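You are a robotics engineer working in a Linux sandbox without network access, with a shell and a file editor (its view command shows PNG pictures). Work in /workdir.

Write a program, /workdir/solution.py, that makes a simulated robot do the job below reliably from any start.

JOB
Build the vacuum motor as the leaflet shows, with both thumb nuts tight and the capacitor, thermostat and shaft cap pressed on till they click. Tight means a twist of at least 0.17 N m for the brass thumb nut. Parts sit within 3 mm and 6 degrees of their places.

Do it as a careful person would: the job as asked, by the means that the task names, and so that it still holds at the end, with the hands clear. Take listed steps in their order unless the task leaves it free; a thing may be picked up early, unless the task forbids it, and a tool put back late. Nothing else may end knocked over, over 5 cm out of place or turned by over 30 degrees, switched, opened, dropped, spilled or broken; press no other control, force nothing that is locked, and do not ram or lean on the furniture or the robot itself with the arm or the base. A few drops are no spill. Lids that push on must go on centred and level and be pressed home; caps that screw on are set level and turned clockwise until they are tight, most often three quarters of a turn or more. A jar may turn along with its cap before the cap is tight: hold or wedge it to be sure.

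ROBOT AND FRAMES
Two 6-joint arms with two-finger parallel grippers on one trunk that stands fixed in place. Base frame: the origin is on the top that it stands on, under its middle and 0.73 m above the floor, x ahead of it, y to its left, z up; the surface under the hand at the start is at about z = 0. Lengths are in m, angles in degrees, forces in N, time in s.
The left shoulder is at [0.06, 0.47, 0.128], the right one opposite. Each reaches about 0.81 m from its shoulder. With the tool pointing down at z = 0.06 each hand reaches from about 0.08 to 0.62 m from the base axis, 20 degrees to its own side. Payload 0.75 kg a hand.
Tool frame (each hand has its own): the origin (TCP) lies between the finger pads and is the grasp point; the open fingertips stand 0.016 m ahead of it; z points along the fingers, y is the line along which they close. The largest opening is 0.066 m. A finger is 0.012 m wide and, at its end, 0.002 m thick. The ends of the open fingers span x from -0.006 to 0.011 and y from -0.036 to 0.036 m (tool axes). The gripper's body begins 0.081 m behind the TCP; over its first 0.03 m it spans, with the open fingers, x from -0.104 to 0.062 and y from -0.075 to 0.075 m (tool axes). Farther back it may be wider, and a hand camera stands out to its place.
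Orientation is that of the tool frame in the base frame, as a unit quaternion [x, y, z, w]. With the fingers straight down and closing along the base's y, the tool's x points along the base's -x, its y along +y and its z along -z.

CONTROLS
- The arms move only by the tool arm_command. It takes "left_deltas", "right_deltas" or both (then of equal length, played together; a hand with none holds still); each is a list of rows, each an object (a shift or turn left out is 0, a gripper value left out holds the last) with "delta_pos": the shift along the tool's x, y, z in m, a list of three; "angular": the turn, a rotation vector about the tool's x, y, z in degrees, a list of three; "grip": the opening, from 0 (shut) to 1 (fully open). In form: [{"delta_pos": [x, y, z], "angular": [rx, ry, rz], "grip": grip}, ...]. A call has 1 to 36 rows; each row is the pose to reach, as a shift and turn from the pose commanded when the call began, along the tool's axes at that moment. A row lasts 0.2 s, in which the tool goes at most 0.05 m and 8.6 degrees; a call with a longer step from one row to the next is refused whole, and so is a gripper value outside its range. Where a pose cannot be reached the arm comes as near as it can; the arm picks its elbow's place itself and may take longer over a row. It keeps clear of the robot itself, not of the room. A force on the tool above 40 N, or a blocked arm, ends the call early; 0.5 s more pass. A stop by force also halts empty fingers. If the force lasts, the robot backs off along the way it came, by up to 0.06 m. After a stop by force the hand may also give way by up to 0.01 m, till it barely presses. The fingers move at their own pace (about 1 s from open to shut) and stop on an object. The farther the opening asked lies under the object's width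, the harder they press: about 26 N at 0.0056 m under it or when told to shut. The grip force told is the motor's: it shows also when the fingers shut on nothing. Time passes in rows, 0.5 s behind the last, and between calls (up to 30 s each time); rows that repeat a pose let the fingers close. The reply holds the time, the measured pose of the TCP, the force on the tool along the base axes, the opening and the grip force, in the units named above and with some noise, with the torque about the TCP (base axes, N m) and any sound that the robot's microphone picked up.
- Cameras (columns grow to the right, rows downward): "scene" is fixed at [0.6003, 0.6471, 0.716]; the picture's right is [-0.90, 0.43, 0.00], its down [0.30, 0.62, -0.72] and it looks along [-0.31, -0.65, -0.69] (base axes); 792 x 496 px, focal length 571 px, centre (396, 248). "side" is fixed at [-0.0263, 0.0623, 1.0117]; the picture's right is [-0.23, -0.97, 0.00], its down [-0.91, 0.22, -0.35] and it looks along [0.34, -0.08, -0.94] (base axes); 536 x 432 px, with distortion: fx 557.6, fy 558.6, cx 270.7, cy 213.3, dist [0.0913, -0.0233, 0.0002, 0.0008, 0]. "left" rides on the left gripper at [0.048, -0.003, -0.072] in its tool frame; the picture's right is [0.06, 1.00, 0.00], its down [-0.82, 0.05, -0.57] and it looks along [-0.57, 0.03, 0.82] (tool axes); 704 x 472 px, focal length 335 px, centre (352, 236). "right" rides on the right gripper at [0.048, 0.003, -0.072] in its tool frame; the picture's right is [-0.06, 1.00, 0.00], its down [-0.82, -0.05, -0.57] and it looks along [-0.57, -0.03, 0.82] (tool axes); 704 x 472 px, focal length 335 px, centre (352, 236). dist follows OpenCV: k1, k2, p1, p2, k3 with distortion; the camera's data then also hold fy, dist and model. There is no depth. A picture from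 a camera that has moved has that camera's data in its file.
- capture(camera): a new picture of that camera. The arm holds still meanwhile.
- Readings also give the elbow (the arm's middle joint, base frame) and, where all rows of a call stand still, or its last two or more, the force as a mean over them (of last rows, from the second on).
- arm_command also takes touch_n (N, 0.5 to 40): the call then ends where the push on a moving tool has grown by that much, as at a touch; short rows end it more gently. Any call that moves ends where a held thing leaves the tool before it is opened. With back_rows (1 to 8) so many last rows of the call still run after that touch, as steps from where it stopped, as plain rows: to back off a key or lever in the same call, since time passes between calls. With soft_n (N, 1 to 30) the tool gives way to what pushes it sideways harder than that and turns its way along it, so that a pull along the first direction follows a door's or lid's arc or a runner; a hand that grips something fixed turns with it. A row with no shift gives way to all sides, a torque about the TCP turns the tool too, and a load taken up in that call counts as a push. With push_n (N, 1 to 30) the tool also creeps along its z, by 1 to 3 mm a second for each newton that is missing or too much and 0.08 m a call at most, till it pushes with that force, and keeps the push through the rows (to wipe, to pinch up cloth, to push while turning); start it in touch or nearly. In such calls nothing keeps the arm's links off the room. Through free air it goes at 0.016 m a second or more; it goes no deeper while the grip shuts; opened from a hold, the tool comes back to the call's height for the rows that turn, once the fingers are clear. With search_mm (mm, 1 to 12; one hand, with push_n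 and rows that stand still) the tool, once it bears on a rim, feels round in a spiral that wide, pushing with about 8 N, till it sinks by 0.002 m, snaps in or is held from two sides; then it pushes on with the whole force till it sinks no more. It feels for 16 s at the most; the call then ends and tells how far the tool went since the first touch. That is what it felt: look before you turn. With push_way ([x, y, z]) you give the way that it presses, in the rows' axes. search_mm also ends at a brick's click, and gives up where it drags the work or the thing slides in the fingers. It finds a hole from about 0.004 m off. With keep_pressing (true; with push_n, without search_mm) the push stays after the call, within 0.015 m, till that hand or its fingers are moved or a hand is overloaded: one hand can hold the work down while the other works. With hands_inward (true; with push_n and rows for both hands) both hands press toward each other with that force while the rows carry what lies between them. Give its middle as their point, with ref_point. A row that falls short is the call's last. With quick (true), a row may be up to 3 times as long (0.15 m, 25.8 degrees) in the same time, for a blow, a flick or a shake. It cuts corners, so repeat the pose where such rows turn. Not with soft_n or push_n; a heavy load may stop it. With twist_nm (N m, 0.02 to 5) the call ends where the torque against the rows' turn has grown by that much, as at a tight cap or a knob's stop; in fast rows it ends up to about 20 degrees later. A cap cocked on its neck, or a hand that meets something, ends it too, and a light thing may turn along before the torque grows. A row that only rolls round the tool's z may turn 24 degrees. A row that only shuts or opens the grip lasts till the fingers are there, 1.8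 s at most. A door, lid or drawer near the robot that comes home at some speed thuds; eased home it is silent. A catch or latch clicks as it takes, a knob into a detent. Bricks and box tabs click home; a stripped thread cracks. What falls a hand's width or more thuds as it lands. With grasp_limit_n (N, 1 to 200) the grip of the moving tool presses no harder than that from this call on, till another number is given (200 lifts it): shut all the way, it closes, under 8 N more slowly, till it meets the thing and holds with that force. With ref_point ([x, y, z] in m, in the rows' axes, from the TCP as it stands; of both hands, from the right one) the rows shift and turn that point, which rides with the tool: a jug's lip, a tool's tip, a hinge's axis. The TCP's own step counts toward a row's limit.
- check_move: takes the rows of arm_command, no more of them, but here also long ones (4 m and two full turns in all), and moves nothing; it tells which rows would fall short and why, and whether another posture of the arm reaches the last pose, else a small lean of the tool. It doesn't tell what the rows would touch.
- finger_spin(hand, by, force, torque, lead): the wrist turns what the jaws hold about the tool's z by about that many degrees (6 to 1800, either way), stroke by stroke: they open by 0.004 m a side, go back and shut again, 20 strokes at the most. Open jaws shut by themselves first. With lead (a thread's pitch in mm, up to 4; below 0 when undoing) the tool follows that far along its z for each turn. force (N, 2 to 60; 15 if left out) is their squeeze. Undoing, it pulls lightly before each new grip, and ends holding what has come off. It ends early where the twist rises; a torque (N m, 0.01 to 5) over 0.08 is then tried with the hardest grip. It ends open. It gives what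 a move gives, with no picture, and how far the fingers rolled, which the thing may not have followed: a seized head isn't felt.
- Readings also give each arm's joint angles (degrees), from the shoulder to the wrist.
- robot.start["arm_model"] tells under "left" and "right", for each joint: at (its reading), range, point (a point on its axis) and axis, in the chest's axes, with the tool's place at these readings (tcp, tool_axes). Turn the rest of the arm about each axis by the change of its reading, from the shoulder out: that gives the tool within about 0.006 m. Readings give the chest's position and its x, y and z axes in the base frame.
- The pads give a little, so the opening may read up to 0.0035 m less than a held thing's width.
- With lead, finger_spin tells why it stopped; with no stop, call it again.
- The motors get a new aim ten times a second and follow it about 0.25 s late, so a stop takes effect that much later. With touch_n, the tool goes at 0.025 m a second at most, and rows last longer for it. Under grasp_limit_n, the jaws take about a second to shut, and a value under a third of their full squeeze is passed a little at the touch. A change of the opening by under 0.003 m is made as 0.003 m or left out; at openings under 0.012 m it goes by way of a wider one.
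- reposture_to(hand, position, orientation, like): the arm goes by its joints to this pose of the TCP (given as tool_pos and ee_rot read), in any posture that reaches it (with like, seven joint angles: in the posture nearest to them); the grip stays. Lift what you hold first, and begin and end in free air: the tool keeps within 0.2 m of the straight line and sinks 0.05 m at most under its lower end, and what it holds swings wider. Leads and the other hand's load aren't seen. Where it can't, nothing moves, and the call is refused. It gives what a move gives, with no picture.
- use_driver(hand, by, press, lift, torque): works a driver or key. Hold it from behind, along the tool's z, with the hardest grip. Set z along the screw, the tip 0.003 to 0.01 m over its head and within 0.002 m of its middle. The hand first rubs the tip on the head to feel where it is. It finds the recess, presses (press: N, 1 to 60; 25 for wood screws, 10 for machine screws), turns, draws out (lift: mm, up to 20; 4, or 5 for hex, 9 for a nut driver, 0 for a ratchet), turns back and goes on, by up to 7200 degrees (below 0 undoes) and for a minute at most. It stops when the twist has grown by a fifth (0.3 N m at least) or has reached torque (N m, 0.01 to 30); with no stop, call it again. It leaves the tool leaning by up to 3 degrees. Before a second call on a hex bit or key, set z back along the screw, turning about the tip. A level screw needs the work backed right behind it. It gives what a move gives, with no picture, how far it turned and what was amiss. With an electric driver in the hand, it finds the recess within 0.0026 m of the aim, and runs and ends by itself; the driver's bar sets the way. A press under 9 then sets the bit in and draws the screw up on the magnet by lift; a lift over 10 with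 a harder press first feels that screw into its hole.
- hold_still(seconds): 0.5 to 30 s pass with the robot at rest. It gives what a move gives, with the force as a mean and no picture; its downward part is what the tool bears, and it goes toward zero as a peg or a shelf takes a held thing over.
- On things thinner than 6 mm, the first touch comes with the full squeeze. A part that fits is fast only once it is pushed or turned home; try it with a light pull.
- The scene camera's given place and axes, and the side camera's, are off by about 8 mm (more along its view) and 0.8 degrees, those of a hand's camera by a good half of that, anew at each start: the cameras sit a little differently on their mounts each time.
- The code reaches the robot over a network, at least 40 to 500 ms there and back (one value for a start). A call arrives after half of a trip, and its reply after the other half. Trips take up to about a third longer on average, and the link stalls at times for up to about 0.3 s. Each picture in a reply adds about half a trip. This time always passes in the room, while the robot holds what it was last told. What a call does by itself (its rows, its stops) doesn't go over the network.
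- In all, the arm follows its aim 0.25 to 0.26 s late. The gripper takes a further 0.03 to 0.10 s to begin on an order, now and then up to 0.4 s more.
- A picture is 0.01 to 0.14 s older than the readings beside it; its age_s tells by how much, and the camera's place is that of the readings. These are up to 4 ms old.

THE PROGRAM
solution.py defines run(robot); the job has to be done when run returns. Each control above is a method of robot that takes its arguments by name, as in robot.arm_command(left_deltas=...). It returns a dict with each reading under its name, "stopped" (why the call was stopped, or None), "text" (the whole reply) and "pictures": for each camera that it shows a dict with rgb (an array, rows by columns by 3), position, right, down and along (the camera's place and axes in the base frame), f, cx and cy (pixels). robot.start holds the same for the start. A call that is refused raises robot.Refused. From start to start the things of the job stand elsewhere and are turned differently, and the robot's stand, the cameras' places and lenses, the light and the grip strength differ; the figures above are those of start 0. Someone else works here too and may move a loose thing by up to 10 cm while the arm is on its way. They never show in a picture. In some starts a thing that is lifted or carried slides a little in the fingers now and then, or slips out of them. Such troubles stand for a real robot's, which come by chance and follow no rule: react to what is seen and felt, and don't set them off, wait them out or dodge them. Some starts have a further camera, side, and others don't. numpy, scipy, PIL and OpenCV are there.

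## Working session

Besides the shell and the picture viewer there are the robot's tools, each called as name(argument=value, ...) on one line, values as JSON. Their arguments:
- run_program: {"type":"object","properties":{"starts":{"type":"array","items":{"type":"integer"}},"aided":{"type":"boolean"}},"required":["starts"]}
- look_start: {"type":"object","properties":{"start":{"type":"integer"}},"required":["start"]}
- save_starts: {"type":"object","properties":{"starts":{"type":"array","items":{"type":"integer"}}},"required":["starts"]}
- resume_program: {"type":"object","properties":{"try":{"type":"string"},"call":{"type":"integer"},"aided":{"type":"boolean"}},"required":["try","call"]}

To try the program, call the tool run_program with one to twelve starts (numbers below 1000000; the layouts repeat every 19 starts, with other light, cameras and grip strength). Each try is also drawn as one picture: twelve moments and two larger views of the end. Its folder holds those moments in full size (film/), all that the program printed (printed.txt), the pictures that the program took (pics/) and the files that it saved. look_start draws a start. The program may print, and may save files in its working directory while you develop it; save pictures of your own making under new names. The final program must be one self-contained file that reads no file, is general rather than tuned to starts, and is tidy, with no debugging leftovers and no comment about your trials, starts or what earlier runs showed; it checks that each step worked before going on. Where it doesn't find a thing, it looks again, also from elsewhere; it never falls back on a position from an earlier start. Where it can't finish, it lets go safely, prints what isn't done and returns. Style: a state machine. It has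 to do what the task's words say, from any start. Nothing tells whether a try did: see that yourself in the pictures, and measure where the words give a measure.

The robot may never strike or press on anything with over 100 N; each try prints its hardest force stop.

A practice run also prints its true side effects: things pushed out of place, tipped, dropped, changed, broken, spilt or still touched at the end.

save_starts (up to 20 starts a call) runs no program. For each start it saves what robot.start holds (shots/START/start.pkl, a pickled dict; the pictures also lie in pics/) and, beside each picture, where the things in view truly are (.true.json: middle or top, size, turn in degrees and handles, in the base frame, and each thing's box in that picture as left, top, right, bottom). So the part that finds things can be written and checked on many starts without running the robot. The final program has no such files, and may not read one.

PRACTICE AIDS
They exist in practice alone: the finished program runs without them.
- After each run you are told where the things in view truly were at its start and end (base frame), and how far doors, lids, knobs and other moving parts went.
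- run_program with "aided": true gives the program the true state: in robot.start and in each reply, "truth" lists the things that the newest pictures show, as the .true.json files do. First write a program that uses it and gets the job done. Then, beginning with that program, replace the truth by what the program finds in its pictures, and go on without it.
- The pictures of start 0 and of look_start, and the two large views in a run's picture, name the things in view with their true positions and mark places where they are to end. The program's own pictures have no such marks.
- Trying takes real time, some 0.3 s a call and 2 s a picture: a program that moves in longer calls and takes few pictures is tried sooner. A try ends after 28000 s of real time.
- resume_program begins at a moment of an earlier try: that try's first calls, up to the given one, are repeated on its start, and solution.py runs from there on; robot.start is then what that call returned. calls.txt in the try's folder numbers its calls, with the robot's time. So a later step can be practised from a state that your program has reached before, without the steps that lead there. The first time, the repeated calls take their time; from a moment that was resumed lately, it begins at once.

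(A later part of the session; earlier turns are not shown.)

```bash
cd /workdir && cat src/90_job*
```

```text
# ---------------------------------------------------------------- the job

SURVEY = [(0.24, 0.42, 0.22, -10), (0.37, 0.40, 0.22, -5), (0.37, 0.22, 0.235, 3), (0.33, 0.07, 0.235, 7),
          (0.22, 0.05, 0.235, 0), (0.12, 0.07, 0.23, 0), (0.11, 0.24, 0.22, -5), (0.24, 0.24, 0.225, -10)]
HOUSING_VIEWS = [(0.28, 12, 0, 0), (0.25, 22, 0, 85), (0.25, 28, 50, 0), (0.34, 42, 0, 0), (0.25, 28, -50, 0),
                 (0.25, 22, 0, -85), (0.23, 32, 0, -150)]
ATTEMPTS = 6


class Job:
    """The state machine: each state is a method that returns the next one. Trouble in any state leads to recover."""

    def __init__(self, robot):
        self.robot = robot
        self.arms = [Arm(robot, name) for name in ("left", "right")]
        self.scene = Scene(self.arms)
        self.todo, self.unseen, self.troubles = list(STEPS), [], []
        self.thing = self.goal = self.move = self.carry = self.seat = self.sweep = None
        self.gates, self.pictures, self.released = [], [], False
        self.tours = self.moves = self.turned = self.twist = 0

    def run(self, state):
        while state:
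            try:
                state = state()
            except (Trouble, self.robot.Refused) as trouble:
                self.troubles.append(str(trouble))
                state = self.recover if len(self.troubles) < ATTEMPTS + 3 else self.report

    @property
    def step(self):
        return self.todo[0]

    # ------------------------------------------------------------ going and looking

    def go(self, arm, tool, opening=OPENING):
        """Takes a hand, with what it holds, through free air to a pose; returns False if there is no way."""
        carry = self.carry if self.carry and self.carry.arm is arm else None
        load = carry and (carry.kind.shape, carry.held)
        legs = self.scene.route(arm, tool, carry.grasp.width if carry else max(opening, arm.width), load)
        for leg in legs or ():
            arm.follow(leg, 0.03 if carry else 0.04, None if carry else opening)
        return legs is not None

    def park(self, arm):
        home = pose(tool_axes(0, 0), (0.25, arm.side * 0.42, 0.25))
        if np.linalg.norm(gap(arm.tool, home)[:3]) > 0.03 and not self.go(arm, home):
            raise Trouble("there is no way to the arm's resting place")

    def view(self, arm, tools):
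        """A picture from the first of the poses that the hand can get to, or None."""
        obstacles = self.scene.obstacles()
        for tool in tools:
            if arm.reaches(tool) and min(self.scene.clearance(tool, OPENING, obstacles)) > 0.02 and self.go(arm, tool):
                return arm.look()
        return None

    def tour(self, arm):
        """Pictures of the arm's half of the bench; no two tours take them from the same places."""
        aside = 0.03 * about(Z, 137.5 * self.tours)[:, 0] * (self.tours > 0)
        turned = 20 * math.sin(2 * self.tours)
        pictures = [self.view(arm, [pose(tool_axes(lean, turned), aside + (x, arm.side * y, z + up)) for up in (0, 0.025, 0.05)])
                    for x, y, z, lean in SURVEY]
        return [picture for picture in pictures if picture]

    def take_stock(self, pictures):
        """Finds the loose parts in pictures; returns whether all are there."""
        stock = {kind: sum(step.kind is kind for step in self.todo) if kind.grips else 1 for kind in KINDS.values()}
        self.scene.things = [Thing(seen.kind, seen.frame, seen.slant) for seen in spot(pictures, self.scene, stock)]
        return sum(bool(thing.kind.grips) for thing in self.scene.things) == len(self.todo)

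    def side_view(self, arm, thing, others):
        """Keeps a picture of a thing from a new side; returns whether there was a way to take it."""
        scene, known = self.scene, [thing.centre - picture.camera[:3, 3] for picture in self.pictures + others]
        cloud = apply(thing.frame, thing.kind.shape.cloud[::9])
        picture = self.view(arm, lookout(scene, arm, cloud, scene.bodies(), scene.obstacles(), known)[:6])
        self.pictures += [picture] if picture else []
        return picture is not None

    def update(self, found):
        self.scene.things.remove(self.thing)
        self.thing = Thing(found.kind, found.frame, found.slant, found.mark)
        self.scene.things.append(self.thing)

    def examine(self, last):
        """The part as the close pictures show it; its exact place is taken from the last that has all of it in view."""
        scene, thing, pictures = self.scene, self.thing, self.pictures + last
        seen = spot(pictures, scene, {thing.kind: 1}, thing)
        clearest = seen and max((last or pictures)[::-1], key=lambda picture: min(share_in_view(picture, seen[0]), 0.9))
        found = seen and sharpened(seen[0], with_odds(clearest, scene))
        if not found or found.quality < 0.3:
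            raise Trouble("the part is not where it was")
        found.lead = seen[0].lead
        if thing.kind.shape is CAPACITOR:
            found.mark = thing.mark * (thing.frame[:3, 2] @ found.frame[:3, 2]) + sum(print_on_top(each, scene, found) for each in pictures)
            if found.mark < 0:
                found.frame, found.mark = found.frame @ thing.kind.over, -found.mark
        return found

    def watch(self):
        """Looks at the held part and its goal with both hands."""
        carry = self.carry
        carry.drift(0.3)
        own, other = carry.arm.look(), self.scene.other(carry.arm).look()
        carry.check(own)
        if not any([carry.watch(own), carry.watch(other)]):
            raise Trouble("the motor is not where it was")

    def let_go(self, opening, rise):
        arm, self.carry = self.carry.arm, None
        arm.grip(opening)
        arm.glide(shift(z=rise) @ arm.tool, pace=0.015)

    def lay(self, site, frame):
        """Leaves the held part on the bench."""
        carry, arm = self.carry, self.carry.arm
        if not self.go(arm, shift(z=0.035) @ carry.tool_for(frame, carry.grasp.frame)):
            raise Trouble("there is no way to the part's resting place")
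        carry.check(arm.look())
        tool = carry.tool_for(frame)
        arm.glide(shift(z=0.008) @ tool, pace=0.01)
        arm.glide(shift(z=-0.004) @ tool, pace=0.004, free=False)
        arm.relax()
        self.thing, self.pictures = Thing(carry.kind, carry.part, mark=self.thing.mark), []
        self.scene.things.append(self.thing)
        self.let_go(site.opening(carry.grasp), site.rise)

    # ------------------------------------------------------------ states: finding

    def survey(self):
        """Looks over the bench with both hands, and learns the arms' errors from views of the housing."""
        scene, overview, close_ups = self.scene, [], []
        for arm in self.arms[::-1]:
            arm.jump(pose(tool_axes(10, -arm.side * 30), (0.28, arm.side * 0.3, 0.27)))
            self.park(arm)
        for arm in self.arms:
            pictures = self.tour(arm)
            arm.find_fingers(pictures)
            overview += pictures
            deck = find_deck(overview, scene) if scene.housing is None else apply(scene.housing, DECK * MM * Z)
            for distance, lean, aside, roll in HOUSING_VIEWS:
                axes = tool_axes(lean, heading(deck - arm.shoulder) + arm.side * aside, arm.side * roll)
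                picture = self.view(arm, [viewpoint(arm, deck, distance, axes)])
                if picture:
                    close_ups.append(picture)
                    if scene.housing is None:
                        scene.put_housing(sight_housing(picture, scene, deck))
            self.park(arm)
        self.tours += 1
        if scene.calibrate([copy.copy(picture) for picture in close_ups]) < 6:
            self.scene = Scene(self.arms)
            raise Trouble("the housing was not found")
        scene.mat = find_mat(overview)
        return self.choose if self.take_stock(overview) else self.search

    def search(self):
        """Looks over the bench anew, a second time from other places if a part is missing."""
        pictures = []
        for _ in range(2):
            for arm in self.arms:
                pictures += self.tour(arm)
                self.park(arm)
            self.tours += 1
            self.scene.find_motor(pictures)
            if self.take_stock(pictures):
                break
        kind = self.step.kind
        if self.released and sum(thing.kind is kind for thing in self.scene.things) < sum(step.kind is kind for step in self.todo):
            if self.step.ending == "screw" and self.twist < math.inf:
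                return self.revisit
            self.unseen.append(kind.name)
            return self.tick_off
        self.released = False
        return self.choose

    # ------------------------------------------------------------ states: fetching

    def choose(self):
        """Picks the part for the next step."""
        goal = apply(self.scene.housing @ self.step.place, np.zeros(3))
        things = [thing for thing in self.scene.things if thing.kind is self.step.kind]
        if not things:
            raise Trouble("the part was not found")
        self.thing = min(things, key=lambda thing: np.linalg.norm(thing.centre - goal))
        self.pictures, self.moves, self.turned, self.twist = [], 0, 0, 0
        return self.plan

    def plan(self):
        """Plans the part's next move: to the motor, or to a place where it can be taken with a better grasp."""
        self.goal, self.moves = self.step.site(self.scene, self.thing), self.moves + 1
        self.move = next_move(self.scene, self.thing, self.goal, 0.4 * self.moves)
        if self.move is None and self.pictures or self.moves > 10:
            raise Trouble("no grasp was found")
        return self.approach if self.move else self.study

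    def study(self):
        """Looks from two sides at a part that seems to lie so that it cannot be taken."""
        arm = min(self.arms, key=lambda arm: np.linalg.norm(self.thing.centre - arm.shoulder))
        self.park(self.scene.other(arm))
        if not any([self.side_view(arm, self.thing, []) for _ in range(2)]):
            raise Trouble("there is no way to the part")
        self.update(self.examine([]))
        return self.plan

    def approach(self):
        """Looks at the part from near by and from over it, and from the sides while its pose is in doubt."""
        scene, move, thing, arm = self.scene, self.move, self.thing, self.move.arm
        self.park(scene.other(arm))
        over = shift(z=move.source.rise) @ move.start @ move.grasp.frame
        near = self.view(arm, [viewpoint(arm, thing.centre, away + thing.kind.shape.radius, over[:3, :3]) for away in (0.15, 0.2)])
        if not self.go(arm, over):
            raise Trouble("there is no way to the part")
        last = [picture for picture in (near, arm.look()) if picture]
        found = self.examine(last)
        while len(self.pictures) < 3 and (found.lead < 0.15 or not (self.pictures or alike(found, thing)) or not found.marked):
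            if not self.side_view(arm, found, last):
                break
            found = self.examine(last)
        self.update(found)
        start = thing.kind.nearest_twin(found.frame, move.start)
        if np.linalg.norm(found.centre - thing.centre) > 0.008 or np.linalg.norm(gap(start, move.start)[3:]) > 0.12:
            return self.plan
        if np.linalg.norm(gap(arm.tool, over)[:3]) > 0.02 and not self.go(arm, over):
            raise Trouble("there is no way to the part")
        move.start = start
        return self.grasp

    def grasp(self):
        """Takes the part, lifts it and looks how it sits in the fingers."""
        move, arm = self.move, self.move.arm
        tool = move.start @ move.grasp.frame
        up = unit(Z - tool[2, 1] * tool[:3, 1])
        arm.glide(shift(*up * 0.025) @ tool, grip=move.source.opening(move.grasp))
        arm.glide(shift(*up * 0.008) @ tool, pace=0.008)
        arm.glide(tool, pace=0.005, free=False)
        arm.relax()
        arm.grip(0)
        self.scene.things.remove(self.thing)
        self.carry = Carry(self.scene, move)
        self.carry.held[:3, 3] += (apply(inverse(arm.tool) @ tool, TIP) - TIP) * [1, 0, 1]
        arm.glide(shift(z=0.035) @ tool, pace=0.01)
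        self.carry.check(arm.look())
        return self.bring if move.target is self.goal else self.put_down

    def put_down(self):
        """Leaves the part where it can be taken with a better grasp."""
        self.lay(self.move.target, self.move.end)
        return self.plan

    # ------------------------------------------------------------ states: fitting

    def bring(self):
        """Holds the part over its place, and the other hand's camera beside it."""
        scene, move, carry, step = self.scene, self.move, self.carry, self.step
        arm, helper = move.arm, scene.other(move.arm)
        self.seat, self.gates = shift(z=-step.drop) @ inverse(scene.housing) @ move.end, list(step.gates)
        height, mates = self.gates[0]
        carry.aim_at(shift(z=height) @ self.seat, mates)
        if not self.go(arm, shift(z=HOVER) @ carry.tool_for(carry.goal, move.grasp.frame)):
            raise Trouble("there is no way to the motor")
        lowest = shift(z=-HOVER - height) @ arm.tool
        obstacles = np.vstack([scene.obstacles(), arm.cloud(), arm.cloud(lowest), apply(carry.part, carry.kind.shape.cloud)])
        target = apply(carry.goal, post(0, 0, 0.008, 0.002, 0.015))
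        views = lookout(scene, helper, target, hand_at(arm.tool, move.grasp.width) + scene.bodies(), obstacles,
                        [target.mean(0) - (arm.tool @ arm.mount)[:3, 3]])
        for tool in views[:8]:
            if self.go(helper, tool):
                break
        return self.insert

    def insert(self):
        """Takes the part through its next gate; where it meets a rim, tries places round about."""
        carry, arm = self.carry, self.carry.arm
        height, mates = self.gates[0]
        carry.aim_at(shift(z=height) @ self.seat, mates)
        self.watch()
        arm.glide(carry.tool_at(0.010), pace=0.008)
        self.watch()
        for attempt in range(16):
            aside = 0.0005 * math.sqrt(attempt) * about(Z, 137.5 * attempt)[:2, 0]
            arm.glide(carry.tool_at(0.004, aside), pace=0.004)
            if carry.sink(-0.004, aside, 0.0018):
                del self.gates[0]
                return self.insert if self.gates else self.lower
            arm.glide(carry.tool_at(0.010, aside), pace=0.008, free=False)
            if attempt % 3 == 2:
                carry.aim_at(carry.place, mates if attempt % 2 else [])
                self.watch()
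        raise Trouble("the part does not go in")

    def lower(self):
        """Takes the part down to its seat, or a nut to the start of its thread."""
        carry, arm, step = self.carry, self.carry.arm, self.step
        aside, slack = carry.offset[:2, 3], 0.006 if step.ending == "click" else 0.005
        bottom = -THREAD_START - 0.002 if step.ending == "screw" else step.drop - step.gates[-1][0] - 0.002
        for attempt in range(6):
            stages = np.arange(bottom, carry.offset[2, 3] - 0.004, 0.015)[:0:-1]
            if all(carry.sink(stage, aside, 0.004) for stage in stages) and carry.sink(bottom, aside, slack):
                return {"rest": self.release, "click": self.click, "screw": self.centre}[step.ending]
            aside = aside / 2 + 0.001 * about(Z, 137.5 * attempt)[:2, 0]
            arm.glide(carry.tool_at(min(carry.offset[2, 3] + 0.006, -0.001), aside), pace=0.004, free=False)
            self.watch()
        raise Trouble("the part sticks on its way down")

    def click(self):
        """Presses harder and harder until the part is heard to click."""
        carry, arm = self.carry, self.carry.arm
        for force in (12, 17, 22, 27, 32, 36):
            if not arm.clicked:
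                arm.press(carry.tool_at(-self.step.gates[-1][0], carry.offset[:2, 3]), force)
        if not arm.clicked:
            raise Trouble("the part does not click")
        return self.release

    def centre(self):
        """Sets the wrist's axis on that of the nut, and finds how far the hand can roll."""
        scene, carry, arm = self.scene, self.carry, self.carry.arm
        wide = carry.grasp.width + 0.006
        arm.relax()
        self.released = True
        arm.grip(wide)
        wrist = arm.wrist_at(arm.tool)
        axes = swing(wrist[:3, 2], -carry.spot[:3, 2]) @ wrist[:3, :3]
        arm.glide(pose(axes, carry.goal[:3, 3] - axes[:, 2] * TIP[2]) @ inverse(wrist) @ arm.tool, pace=0.003)
        obstacles, self.sweep = scene.obstacles(), []
        for way in SIDES:
            joints = arm.joints
            for _ in range(18):
                further = joints + way * 5 * np.eye(6)[5]
                if abs(further[5]) < 163 and min(scene.clearance(arm.tool_at(further), wide, obstacles)) > 0.0015:
                    joints = further
            self.sweep.append(joints[5] + way * 2)
        return self.screw

    def screw(self):
        """Turns the nut on by one sweep of the wrist, in steps that get smaller as the twist grows."""
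        arm, width, (start, end) = self.carry.arm, self.carry.grasp.width, self.sweep
        arm.regrip(start, width + 0.006)
        while arm.aim[5] < end - 1:
            if arm.width < width - 0.0035:
                raise Trouble("the nut is not between the fingers")
            before = self.twist
            step = min(70 * (FULL_TWIST + 0.06 - before), 21, end - arm.aim[5])
            arm.send(arm.rolled(arm.aim, arm.aim[5] + step) * (2 if before < 0.09 else 6))
            self.twist = max(arm.twist, before - 0.02)
            if arm.twist > (LEAST_TWIST if before > LEAST_TWIST else FULL_TWIST):
                self.twist = math.inf
                return self.release
        self.turned += end - start
        if self.turned > MOST_TURNING:
            raise Trouble("the nut does not get tight")
        return self.screw if abs(apply(arm.tool, TIP)[2] - self.carry.goal[2, 3]) < 0.003 else self.centre

    def revisit(self):
        """Takes the hand back to a nut that is on its stud but not tight."""
        scene, move = self.scene, self.move
        if not self.go(move.arm, shift(z=0.03) @ scene.housing @ self.seat @ move.grasp.frame, move.grasp.width + 0.01):
            raise Trouble("there is no way to the nut")
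        self.carry, self.turned = Carry(scene, move), 0
        self.carry.aim_at(shift(z=self.step.gates[0][0]) @ self.seat, [])
        if not self.carry.watch(move.arm.look()):
            raise Trouble("the motor is not where it was")
        return self.centre

    def release(self):
        self.carry.arm.relax()
        self.released = True
        self.let_go(self.goal.opening(self.move.grasp), self.goal.rise)
        return self.inspect

    def inspect(self):
        """Checks that the part sits in its place, from further places if it is not seen at once."""
        scene, shape, arm = self.scene, self.step.kind.shape, self.move.arm
        if any([scene.shows(each.look(), shape, self.seat) for each in self.arms]):
            return self.tick_off
        self.park(scene.other(arm))
        views = lookout(scene, arm, apply(scene.housing @ self.seat, shape.cloud[::9]), scene.bodies(), scene.obstacles())
        for first in (0, 6, 12):
            picture = self.view(arm, views[first:first + 6])
            if picture and scene.shows(picture, shape, self.seat):
                return self.tick_off
        raise Trouble("the part is not seen in its place")

    def tick_off(self):
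        self.scene.built.append((self.todo.pop(0).kind.shape, self.seat))
        self.scene.failed.clear()
        self.troubles, self.released = [], False
        for arm in self.arms:
            arm.sounds.clear()
        return self.choose if self.todo else self.retire

    # ------------------------------------------------------------ states: mending and ending

    def recover(self):
        """Gets the hands out of the work, lays back what is held, and starts the step afresh with a new look."""
        carry, move = self.carry, self.move
        if move:
            self.scene.failed.append((move.arm, move.grasp))
        if carry and (self.released or not carry.holds or len(self.troubles) > ATTEMPTS):
            self.let_go(min(carry.grasp.width + 0.008, OPENING), carry.way_up(self.step) + 0.03)
        elif carry:
            carry.arm.glide(shift(z=carry.way_up(self.step)) @ carry.arm.tool, pace=0.008, free=False)
            self.park(self.scene.other(carry.arm))
            self.lay(move.source, move.start)
        for arm in self.arms:
            self.park(arm)
            arm.jump(arm.tool)
            arm.sounds.clear()
        return self.report if len(self.troubles) >= ATTEMPTS else self.survey if self.scene.housing is None else self.search

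    def retire(self):
        for arm in self.arms:
            self.park(arm)
        return self.report

    def report(self):
        if self.todo:
            print(f"Stopped, since {self.troubles[-1]}. Not fitted: {', '.join(step.kind.name for step in self.todo)}.")
        else:
            print("The motor is built.")
        if self.unseen:
            print(f"Fitted, but not seen in place afterwards: {', '.join(self.unseen)}.")


def run(robot):
    job = Job(robot)
    job.run(job.survey)
```

```bash
cd /workdir && cat src/50_arm* && cat src/80_track*
```

```text
# ---------------------------------------------------------------- the hand's shape, in its tool frame

OPENING = 0.066
TIP = np.array([2.5, 0, 17]) * MM
FINGER_SECTIONS = [(17.6, -2.5, 7.5, 0, 2), (-25, -17.5, 21, 4, 22), (-47, -27, 33, 6, 27), (-75, -17, 26, 8, 27)]


def corners(xs, ys, zs):
    return np.array([(x, y, z) for x in xs for y in ys for z in zs], float) * MM


FINGER = [Hull(np.vstack([corners((x0, x1), (y0, y1), [z]) for z, x0, x1, y0, y1 in FINGER_SECTIONS[i:i + 2]])) for i in range(3)]
WHOLE_FINGER = Hull(np.vstack([piece.points for piece in FINGER]))
BODY = [Hull(points) for points in (
    corners((-17, 26), (-77, 77), (-103, -73)), corners((25, 64), (-10, 10), (-92, -71)),
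    corners((-36, 28), (-28, 28), (-150, -80)), corners((-36, 36), (-36, 36), (-265, -150)),
    np.vstack([corners([x], (-27, 27), [z]) for x, z in
               ((-98, -101), (-114, -130), (-70, -148), (-52, -116), (-30, -115), (-30, -140))]))]


def fingers_at(opening):
    """The pieces of both fingers, each with its place in the tool frame."""
    return [(piece, np.diag([1, side, 1, 1]) @ shift(y=opening / 2)) for piece in FINGER for side in SIDES]


def hand_at(tool, opening):
    return [(piece, tool @ place) for piece, place in fingers_at(opening)] + [(piece, tool) for piece in BODY]


@functools.lru_cache(maxsize=64)
def hand_corners(opening):
    return np.vstack([apply(place, piece.points) for piece, place in fingers_at(opening)]), np.vstack([piece.points for piece in BODY])


def hand_distances(points, tool, opening):
    """How far the nearest of the points lie from the fingers and from the body of a hand at that pose."""
    x, y, z = local = tool[:3, :3].T @ (points - tool[:3, 3]).T
    low, high = (z < 0.04) & (abs(x) < 0.05) & (abs(y) < opening / 2 + 0.045), (z < -0.04) & (abs(y) < 0.11) & (x < 0.1)
    fingers = WHOLE_FINGER.distances(np.array([x[low], abs(y[low]) - opening / 2, z[low]])).min(initial=0.04)
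    local = local[:, high]
    return np.array([fingers, min(piece.distances(local).min(initial=0.04) for piece in BODY)])


def finger_edges(opening):
    lines = []
    for side in SIDES:
        def at(x, y, z):
            return x, side * (opening / MM / 2 + y), z
        lines += [(at(-2.3, -0.3, 16), at(7.4, -0.3, 16)), (at(-2.3, -0.3, 16), at(-19.8, 4.6, -32.5)),
                  (at(7.4, 1.7, 16), at(14, 15.8, -16.5))]
    return Wire(*lines)


def tool_axes(lean, towards, roll=0):
    """The fingers point down, leant towards a heading; with no roll the camera is under the hand."""
    return about(Z, towards) @ about(Y, 180 - lean) @ about(Z, roll)


# ---------------------------------------------------------------- the arms

class Trouble(Exception):
    """A step went wrong in a way that a new look may mend."""


class Slip(Trouble):
    """The fingers lost their hold."""


class Arm:
    """One arm. Joint angles are in degrees as the motors read them; tool poses are true ones."""

    LOWEST = np.array([-165, -95, 25, -150, 14, -168.0])
    HIGHEST = np.array([165, 66, 168, 150, 121, 168.0])
    SAG = np.array([0, -0.85, -0.5, 0, 0.1, 0])
    FRICTION = np.array([0.19, 0.62, 0.48, 0.14, 0.24, 0.22])
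    STIFFNESS = np.array([63, 250, 280, 43, 75, 9.0])
    ERROR_SPREAD = np.r_[0.9, 0.8, 0.9, 2.2, 1.6, 2.1, [0.45] * 6, 1.3, 0.7, 1.0, [0.3] * 3]
    MIDDLE = np.array([0, 0, 80, 0, 85, 0])

    def __init__(self, robot, name):
        self.robot, self.name = robot, name
        model = robot.start["arm_model"][name]
        points = np.array(model["point"])
        upper = points[3] - points[1]
        self.shoulder = np.round(points[1] + robot.start["chest position"], 3)
        self.side = np.sign(self.shoulder[1])
        self.lengths = np.linalg.norm([upper, points[5] - points[3], model["tcp"] - points[5]], axis=1)
        self.bend = model["at"][3] - angle_between(upper, points[5] - points[3])
        self.errors, self.sounds = np.zeros(len(self.ERROR_SPREAD)), []
        self.read(robot.start)
        self.lose_aim()
        self.mount = self.nominal_mount = None

    def forward(self, joints):
        waist, shoulder, elbow, twist, pitch, roll = np.moveaxis(joints, -1, 0)
        base = about(Z, waist)
        fore = base @ about(Y, shoulder + elbow)
        axes = fore @ about(Z, twist) @ about(Y, pitch) @ about(Z, roll)
        links = np.stack([(base @ about(Y, shoulder + self.bend))[..., 2], fore[..., 2], axes[..., 2]], -1)
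        return pose(axes, self.shoulder + links @ self.lengths)

    def backward(self, frames):
        """Joint angles for one pose or many; a pose beyond reach gives an elbow below its limit."""
        upper, fore, hand = self.lengths
        wrist = frames[..., :3, 3] - hand * frames[..., :3, 2] - self.shoulder
        reach = np.linalg.norm(wrist, axis=-1)
        waist, slant = np.arctan2(wrist[..., 1], wrist[..., 0]), np.arccos(wrist[..., 2] / reach)
        back = np.arccos(np.clip((upper ** 2 + reach ** 2 - fore ** 2) / (2 * upper * reach), -1, 1))
        ahead = np.arccos(np.clip((fore ** 2 + reach ** 2 - upper ** 2) / (2 * fore * reach), -1, 1))
        arm = about(Z, np.degrees(waist)) @ about(Y, np.degrees(slant + ahead))
        rest = np.swapaxes(arm, -1, -2) @ frames[..., :3, :3]
        angles = [waist, slant - back, back + ahead, np.arctan2(rest[..., 1, 2], rest[..., 0, 2]),
                  np.arccos(np.clip(rest[..., 2, 2], -1, 1)), np.arctan2(rest[..., 2, 1], -rest[..., 2, 0])]
        return np.degrees(np.stack(angles, -1)) + [0, -self.bend, self.bend, 0, 0, 0]

    def spare(self, joints):
        """How many degrees the joints stay inside their limits."""
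        return np.minimum(joints - self.LOWEST, self.HIGHEST - joints).min(-1)

    def tool_at(self, joints, errors=None):
        """The true pose: the joints' readings are off in zero and in scale, and the hand sits a little askew."""
        errors = self.errors if errors is None else errors
        true = joints + errors[:6] + errors[6:12] * np.radians(joints - self.MIDDLE)
        return self.forward(true) @ pose(turn(np.radians(errors[15:])), errors[12:15] * MM)

    def wrist_at(self, tool):
        """The frame whose z is the axis of the wrist's roll, for a tool pose."""
        return tool @ inverse(pose(turn(np.radians(self.errors[15:])), self.errors[12:15] * MM))

    def joints_for(self, tool, rounds=3):
        joints = self.backward(tool)
        for _ in range(rounds):
            joints = self.backward(tool @ inverse(self.tool_at(joints)) @ self.forward(joints))
        return joints

    def reaches(self, tool, margin=0.0):
        return self.spare(self.joints_for(tool)) > margin

    @property
    def tool(self):
        return self.tool_at(self.joints)

    def cloud(self, tool=None):
        """Points on the hand and the forearm."""
        tool = self.tool if tool is None else tool
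        waist, shoulder = self.joints_for(tool)[:2]
        elbow = self.shoulder + self.lengths[0] * (about(Z, waist) @ about(Y, shoulder + self.bend))[:, 2]
        wrist = tool[:3, 3] - self.lengths[2] * tool[:3, 2]
        forearm = apply(pose(swing(Z, elbow - wrist), wrist), post(0, 0, 0.04, 0, self.lengths[1]))
        return np.vstack([apply(place, piece.cloud) for piece, place in hand_at(tool, self.width)] + [forearm])

    def read(self, reply):
        axes = Rotation.from_quat(reply[f"{self.name}_ee_rot"]).as_matrix()
        self.joints = self.backward(pose(axes, reply[f"{self.name}_tool_pos"]))
        self.width = reply[f"{self.name}_width"]
        self.reply = reply
        self.sounds += re.findall("snap|click|pop", "".join(re.findall("heard:.*", reply["text"])))

    @property
    def clicked(self):
        return self.sounds[-1:] in (["snap"], ["click"])

    def jump(self, tool):
        """Goes through free air to a pose in such a way that the commanded pose is known afterwards."""
        aim = self.joints_for(tool) + self.SAG
        frame = self.forward(aim)
        self.read(self.robot.reposture_to(hand=self.name, position=frame[:3, 3].tolist(), like=np.insert(aim, 2, 0).tolist(),
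                                          orientation=Rotation.from_matrix(frame[:3, :3]).as_quat().tolist()))
        self.aim, self.sag = aim, self.SAG.copy()

    def lose_aim(self):
        """After a stop the commanded pose is not known: it is taken to lie where the joints rest."""
        self.sag = self.SAG.copy()
        self.aim = self.joints + self.sag

    def send(self, aims, grips=None):
        """Plays joint aims as rows, with one opening or one for each."""
        grips = np.broadcast_to(grips, len(aims))
        for first in range(0, len(aims), 36):
            back = inverse(self.forward(self.aim))
            rows = []
            for aim, grip in zip(aims[first:first + 36], grips[first:]):
                step = back @ self.forward(aim)
                rows.append({"delta_pos": step[:3, 3].tolist(), "angular": np.degrees(turn_vector(step[:3, :3])).tolist()})
                if grip is not None:
                    rows[-1]["grip"] = float(np.clip(grip / OPENING, 0, 1))
            self.read(self.robot.arm_command(**{f"{self.name}_deltas": rows}))
            self.aim = aim
            if self.reply["stopped"] or "out of reach" in self.reply["text"]:
                self.lose_aim()
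                raise Slip("the part slipped") if "left the tool" in self.reply["text"] else Trouble("the arm was stopped")

    def rows_between(self, start, end, pace):
        samples = [self.forward(start + share * (end - start)) for share in np.linspace(0, 1, 9)]
        steps = np.array([gap(a, b) for a, b in zip(samples, samples[1:])])
        shifts, turns = (8 * np.linalg.norm(part, axis=1).max() for part in (steps[:, :3], steps[:, 3:]))
        count = math.ceil(max(shifts / pace, math.degrees(turns) / 7.8, abs(end - start).max() / 14, 1))
        return [start + (end - start) * (row + 1) / count for row in range(count)]

    def follow(self, path, pace=0.04, grip=None, free=True):
        """Goes through joint readings, aiming past each by what sag and friction will hold back."""
        aims, aim, at = [], self.aim, self.joints
        for joints in path:
            way = np.clip((joints - at) / 0.1, -1, 1)
            lead = self.sag + way * self.FRICTION
            if abs(at + lead - aim).max() > 0.3:
                aims += self.rows_between(aim, at + lead, 0.04)
                aim = at + lead
            aims += self.rows_between(aim, joints + lead, pace)
            aim, at = joints + lead, joints
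        self.send(aims + [aim], grip)
        if free:
            self.sag = self.sag + 0.8 * (path[-1] - self.joints)

    def line(self, goal):
        """Joint readings along the straight way to a pose."""
        start = self.tool
        step = gap(start, goal)
        count = math.ceil(max(np.linalg.norm(step[:3]) / 0.015, np.linalg.norm(step[3:]) / 0.1, 1))
        path = [self.joints_for(nudge(start, step * (k + 1) / count)) for k in range(count)]
        if min(self.spare(joints) for joints in path) < -6 or abs(np.diff([self.joints] + path, axis=0)).max() > 40:
            raise Trouble("the way is out of reach")
        return path

    def glide(self, goal, **options):
        self.follow(self.line(goal), **options)

    def shove(self, goal):
        """Moves the aim on by as much as a pose lies from the present one."""
        aim = self.aim + self.joints_for(goal) - self.joints
        self.send(self.rows_between(self.aim, aim, 0.003) + [aim])

    def press(self, goal, force, rows=4):
        """Aims at a pose, and beyond it by as much as makes the joints push straight down with a force."""
        joints = self.joints_for(goal)
        rates = np.array([gap(self.forward(joints), self.forward(joints + 0.01 * each))[2] for each in np.eye(6)]) / math.radians(0.01)
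        aim = joints + self.sag - np.degrees(force * rates / self.STIFFNESS)
        self.send(self.rows_between(self.aim, aim, 0.004) + [aim] * rows)

    def relax(self):
        """Stops pressing."""
        self.send(self.rows_between(self.aim, self.joints + self.sag, 0.02))

    def grip(self, opening):
        self.send([self.aim], opening)

    def rolled(self, aim, roll):
        """Rows that roll the wrist alone from an aim to an angle."""
        return list(np.linspace(aim, np.r_[aim[:5], roll], math.ceil(abs(roll - aim[5]) / 22) + 1)[1:])

    def regrip(self, roll, opening):
        """Lets go, rolls to an angle and grips again."""
        back = [self.aim] + self.rolled(self.aim, roll)
        self.send(back + back[-1:], [opening] * len(back) + [0])

    @property
    def twist(self):
        """The torque against a clockwise turn, with the wrist's own friction in it."""
        return -self.tool[:3, 2] @ self.reply[f"{self.name}_moment"]

    def look(self):
        picture = Picture(self.robot.capture(camera=self.name)["pictures"][self.name], self)
        if self.mount is None:
            self.mount = self.nominal_mount = inverse(self.forward(self.joints)) @ picture.read
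        picture.joints = self.joints = self.backward(picture.read @ inverse(self.nominal_mount))
        picture.width = self.width
        return self.mask_fingers(picture)

    def mask_fingers(self, picture):
        picture.free[:] = 1
        for piece, place in fingers_at(picture.width):
            pixels = picture.project(apply(inverse(self.mount) @ place, piece.points))
            cv2.fillConvexPoly(picture.free, cv2.convexHull(np.round(pixels).astype(np.int32)), 0)
        picture.free = cv2.erode(picture.free, np.ones((5, 5), np.uint8))
        return picture

    def find_fingers(self, pictures):
        """Finds how the camera sits on the hand from the fingers, which stay sharp in a blend of pictures."""
        blend = Picture({**pictures[0].data, "rgb": np.mean([picture.rgb for picture in pictures], 0)})
        fingers, expected = [(finger_edges(pictures[0].width), np.eye(4))], inverse(self.nominal_mount)
        found = max((fit(blend, fingers, expected, certainty((5, 5, 10), 0.4), slide=45, start=shift(z=depth * MM) @ expected)
                     for depth in range(-21, 25, 3)), key=lambda found: found.score)
        self.mount = inverse(found.frame)
        for picture in pictures:
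            self.mask_fingers(picture)
        return found.score




# ---------------------------------------------------------------- following a held part

def sight_noise(frame, slender=False):
    """How far a good fit may be off: little across the line of sight, more along it, most for slender things."""
    shifts = np.array([0.6, 0.6, 50 if slender else 6]) * np.linalg.norm(frame[:3, 3])
    return variance(shifts, 2 if slender else 0.3, swing(Z, frame[:3, 3]))


class Carry:
    """A part in the fingers, and where its goal lies as the arm that holds it reckons.

    The unknowns are four poses: the part's in the hand, that of the goal on a perfect motor,
    that of the other hand's camera, and the play of the member that the part meets at the goal.
    """

    def __init__(self, scene, move):
        self.scene, self.arm, self.kind, self.grasp = scene, move.arm, move.source.kind, move.grasp
        self.held, self.spot, self.eye, self.play = inverse(move.grasp.frame), scene.housing, np.eye(4), np.eye(4)
        self.place, self.members, self.mates = np.eye(4), [], []
        self.doubt = np.zeros((24, 24))
        self.loosen(2.0, 4.0)

    @property
    def part(self):
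        return self.arm.tool @ self.held

    @property
    def goal(self):
        return self.spot @ self.play

    @property
    def offset(self):
        """The part's pose as seen from its goal."""
        return inverse(self.goal) @ self.part

    @property
    def holds(self):
        return self.arm.width > 0.4 * self.grasp.width

    def loosen(self, slide, swivel):
        """Allows for the part having slid and swivelled between the pads."""
        pinch = TIP - 0.004 * Z - self.held[:3, 3]
        self.doubt[:6, :6] += variance(np.array([1, 0.15, 1]) * slide, np.array([0.3, 1, 0.3]) * swivel, pivot=pinch)

    def drift(self, millimetres):
        """Allows for the housing having been pushed, and for the arm not having moved quite as it read."""
        self.doubt[6:12, 6:12] += variance(millimetres, 0.3 * millimetres)

    def aim_at(self, place, mates):
        """Takes a place on the housing as the goal."""
        self.spot, self.place, self.play, self.mates = self.spot @ inverse(self.place) @ place, place, np.eye(4), mates
        self.members = [(shape, inverse(place) @ seat) for shape, seat in self.scene.built]
        self.doubt[6:], self.doubt[:, 6:] = 0, 0
        self.doubt[6:12, 6:12] = variance(3, 1)
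        if ARMATURE in mates:
            self.doubt[18:, 18:] = variance(0.4, (0.8, 0.8, 0.01), pivot=(0.05 - place[2, 3]) * Z)
        elif mates:
            self.doubt[18:, 18:] = variance(0.5, (0.2, 0.2, 0.7), pivot=inverse(place)[:3, 3] * [1, 1, 0])

    def measure(self, picture, body, least=0.4, **options):
        """Fits the "part", the "motor" or the "mate" in a picture and learns from that; returns the fit if it is good."""
        tool, own = self.arm.tool, picture.arm is self.arm

        def predict(change, body=body):
            held, spot, eye, play = (nudge(*pair) for pair in zip((self.held, self.spot, self.eye, self.play), change.reshape(4, 6)))
            return inverse(tool @ self.arm.mount if own else eye) @ {"part": tool @ held, "motor": spot, "mate": spot @ play}[body]

        pieces = [("part", self.kind.shape, np.eye(4))] + [
            ("mate" if shape in self.mates else "motor", shape, seat) for shape, seat in self.members]
        frames = {name: predict(np.zeros(24), name) for name in ("part", "motor", "mate")}
        members = [(shape, seat) for name, shape, seat in pieces if name == body]
        screens = [(shape, frames[name] @ seat) for name, shape, seat in pieces if name != body]
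        screens += [] if own else hand_at(frames["part"] @ inverse(self.held), self.grasp.width)
        noise = functools.partial(sight_noise, slender=body == "mate")
        found, change, doubt = fit_and_learn(picture, members, predict, self.doubt, noise, screens=screens, **options)
        if found.score < least or found.shown < 0.15:
            return None
        self.held, self.spot, self.eye, self.play = (
            nudge(*pair) for pair in zip((self.held, self.spot, self.eye, self.play), change.reshape(4, 6)))
        self.doubt = doubt
        return found

    def check(self, picture):
        """Finds the part in its own hand's picture, whether it has stayed put in the fingers or slid."""
        slid = copy.copy(self)
        slid.doubt = self.doubt.copy()
        slid.loosen(3, 6)
        self.loosen(0.3, 1)
        near, far = self.measure(picture, "part", tries=9), slid.measure(picture, "part", slide=30, tries=24)
        if not self.holds or not (near or far):
            raise Trouble("the part is not in the fingers")
        if far and far.score > (near.score + 0.05 if near else 0):
            vars(self).update(vars(slid))

    def watch(self, picture):
        """Learns from a picture of either hand; returns whether it showed the motor."""
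        if picture.arm is not self.arm:
            self.eye = self.spot @ inverse(self.scene.housing @ self.place) @ picture.camera
            self.doubt[12:18], self.doubt[:, 12:18] = 0, 0
            self.doubt[12:18, 12:18] = variance(4, 1)
        motor = self.measure(picture, "motor", tries=9)
        if motor and self.mates:
            self.measure(picture, "mate", tries=9)
        if motor and picture.arm is not self.arm:
            self.measure(picture, "part", tries=9)
        return motor is not None

    def tool_for(self, frame, grasp=None):
        """The tool pose that brings the part to a pose; a round part leaves the hand turned as it is, or as a grasp has it."""
        if not self.kind.period:
            part = self.part if grasp is None else frame @ grasp @ self.held
            frame = pose(swing(part[:3, 2], frame[:3, 2]) @ part[:3, :3], frame[:3, 3])
        return frame @ inverse(self.held)

    def tool_at(self, height, aside=(0, 0)):
        """The tool pose that holds the part upright at a height above the goal."""
        return self.tool_for(self.spot @ pose(about(Z, heading(self.play[:3, 0])), self.play[:3, 3] + [*aside, height]))

    def sink(self, height, aside, slack):
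        """Lowers the part to a height above the goal, with a little more push if it lags; returns whether it got there."""
        self.arm.glide(self.tool_at(height, aside), pace=0.004, free=False)
        if 0 < self.offset[2, 3] - height - slack < 0.0025:
            self.arm.shove(self.tool_at(self.offset[2, 3] - 0.003, self.offset[:2, 3]))
        return self.offset[2, 3] < height + slack

    def way_up(self, step):
        """How far the part has to rise to be free of the motor."""
        return max(step.gates[0][0] + HOVER + step.place[2, 3] - self.place[2, 3] - self.offset[2, 3], 0) if self.members else 0


def lookout(scene, arm, target, blockers, obstacles, unlike=()):
    """Tool poses from which the arm's camera has a free view of some points, the best first.

    blockers are (shape, pose) bodies that may hide them; unlike are lines of sight that are known already.
    The higher the points are, the more room the picture leaves for what is under them.
    """
    middle, options = target.mean(0), []
    dip = 12 + 85 * middle[2]
    for distance, slant, aside in itertools.product((0.17, 0.2, 0.24, 0.29), (34, 48, 62), range(-60, 61, 20)):
        towards = heading(middle - arm.shoulder) + aside
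        tool = viewpoint(arm, middle, distance, tool_axes(slant - dip, towards), about(Y, -dip)[:, 2])
        joints = arm.joints_for(tool)
        if arm.spare(joints) > 2 and min(scene.clearance(tool, OPENING, obstacles)) > 0.02:
            to_camera, line = inverse(tool @ arm.mount), about(Z, towards)[:, 0]
            covered = hidden(apply(to_camera, target), [(shape, to_camera @ frame) for shape, frame in blockers]).mean()
            likeness = max([(unit(line[:2]) @ unit(known[:2])) ** 2 for known in unlike], default=0)
            options.append((2 * covered + likeness + 5 * distance + abs(aside) / 150 + abs(slant - 53) / 60, tool))
    return [tool for _, tool in sorted(options, key=lambda option: option[0])]
```

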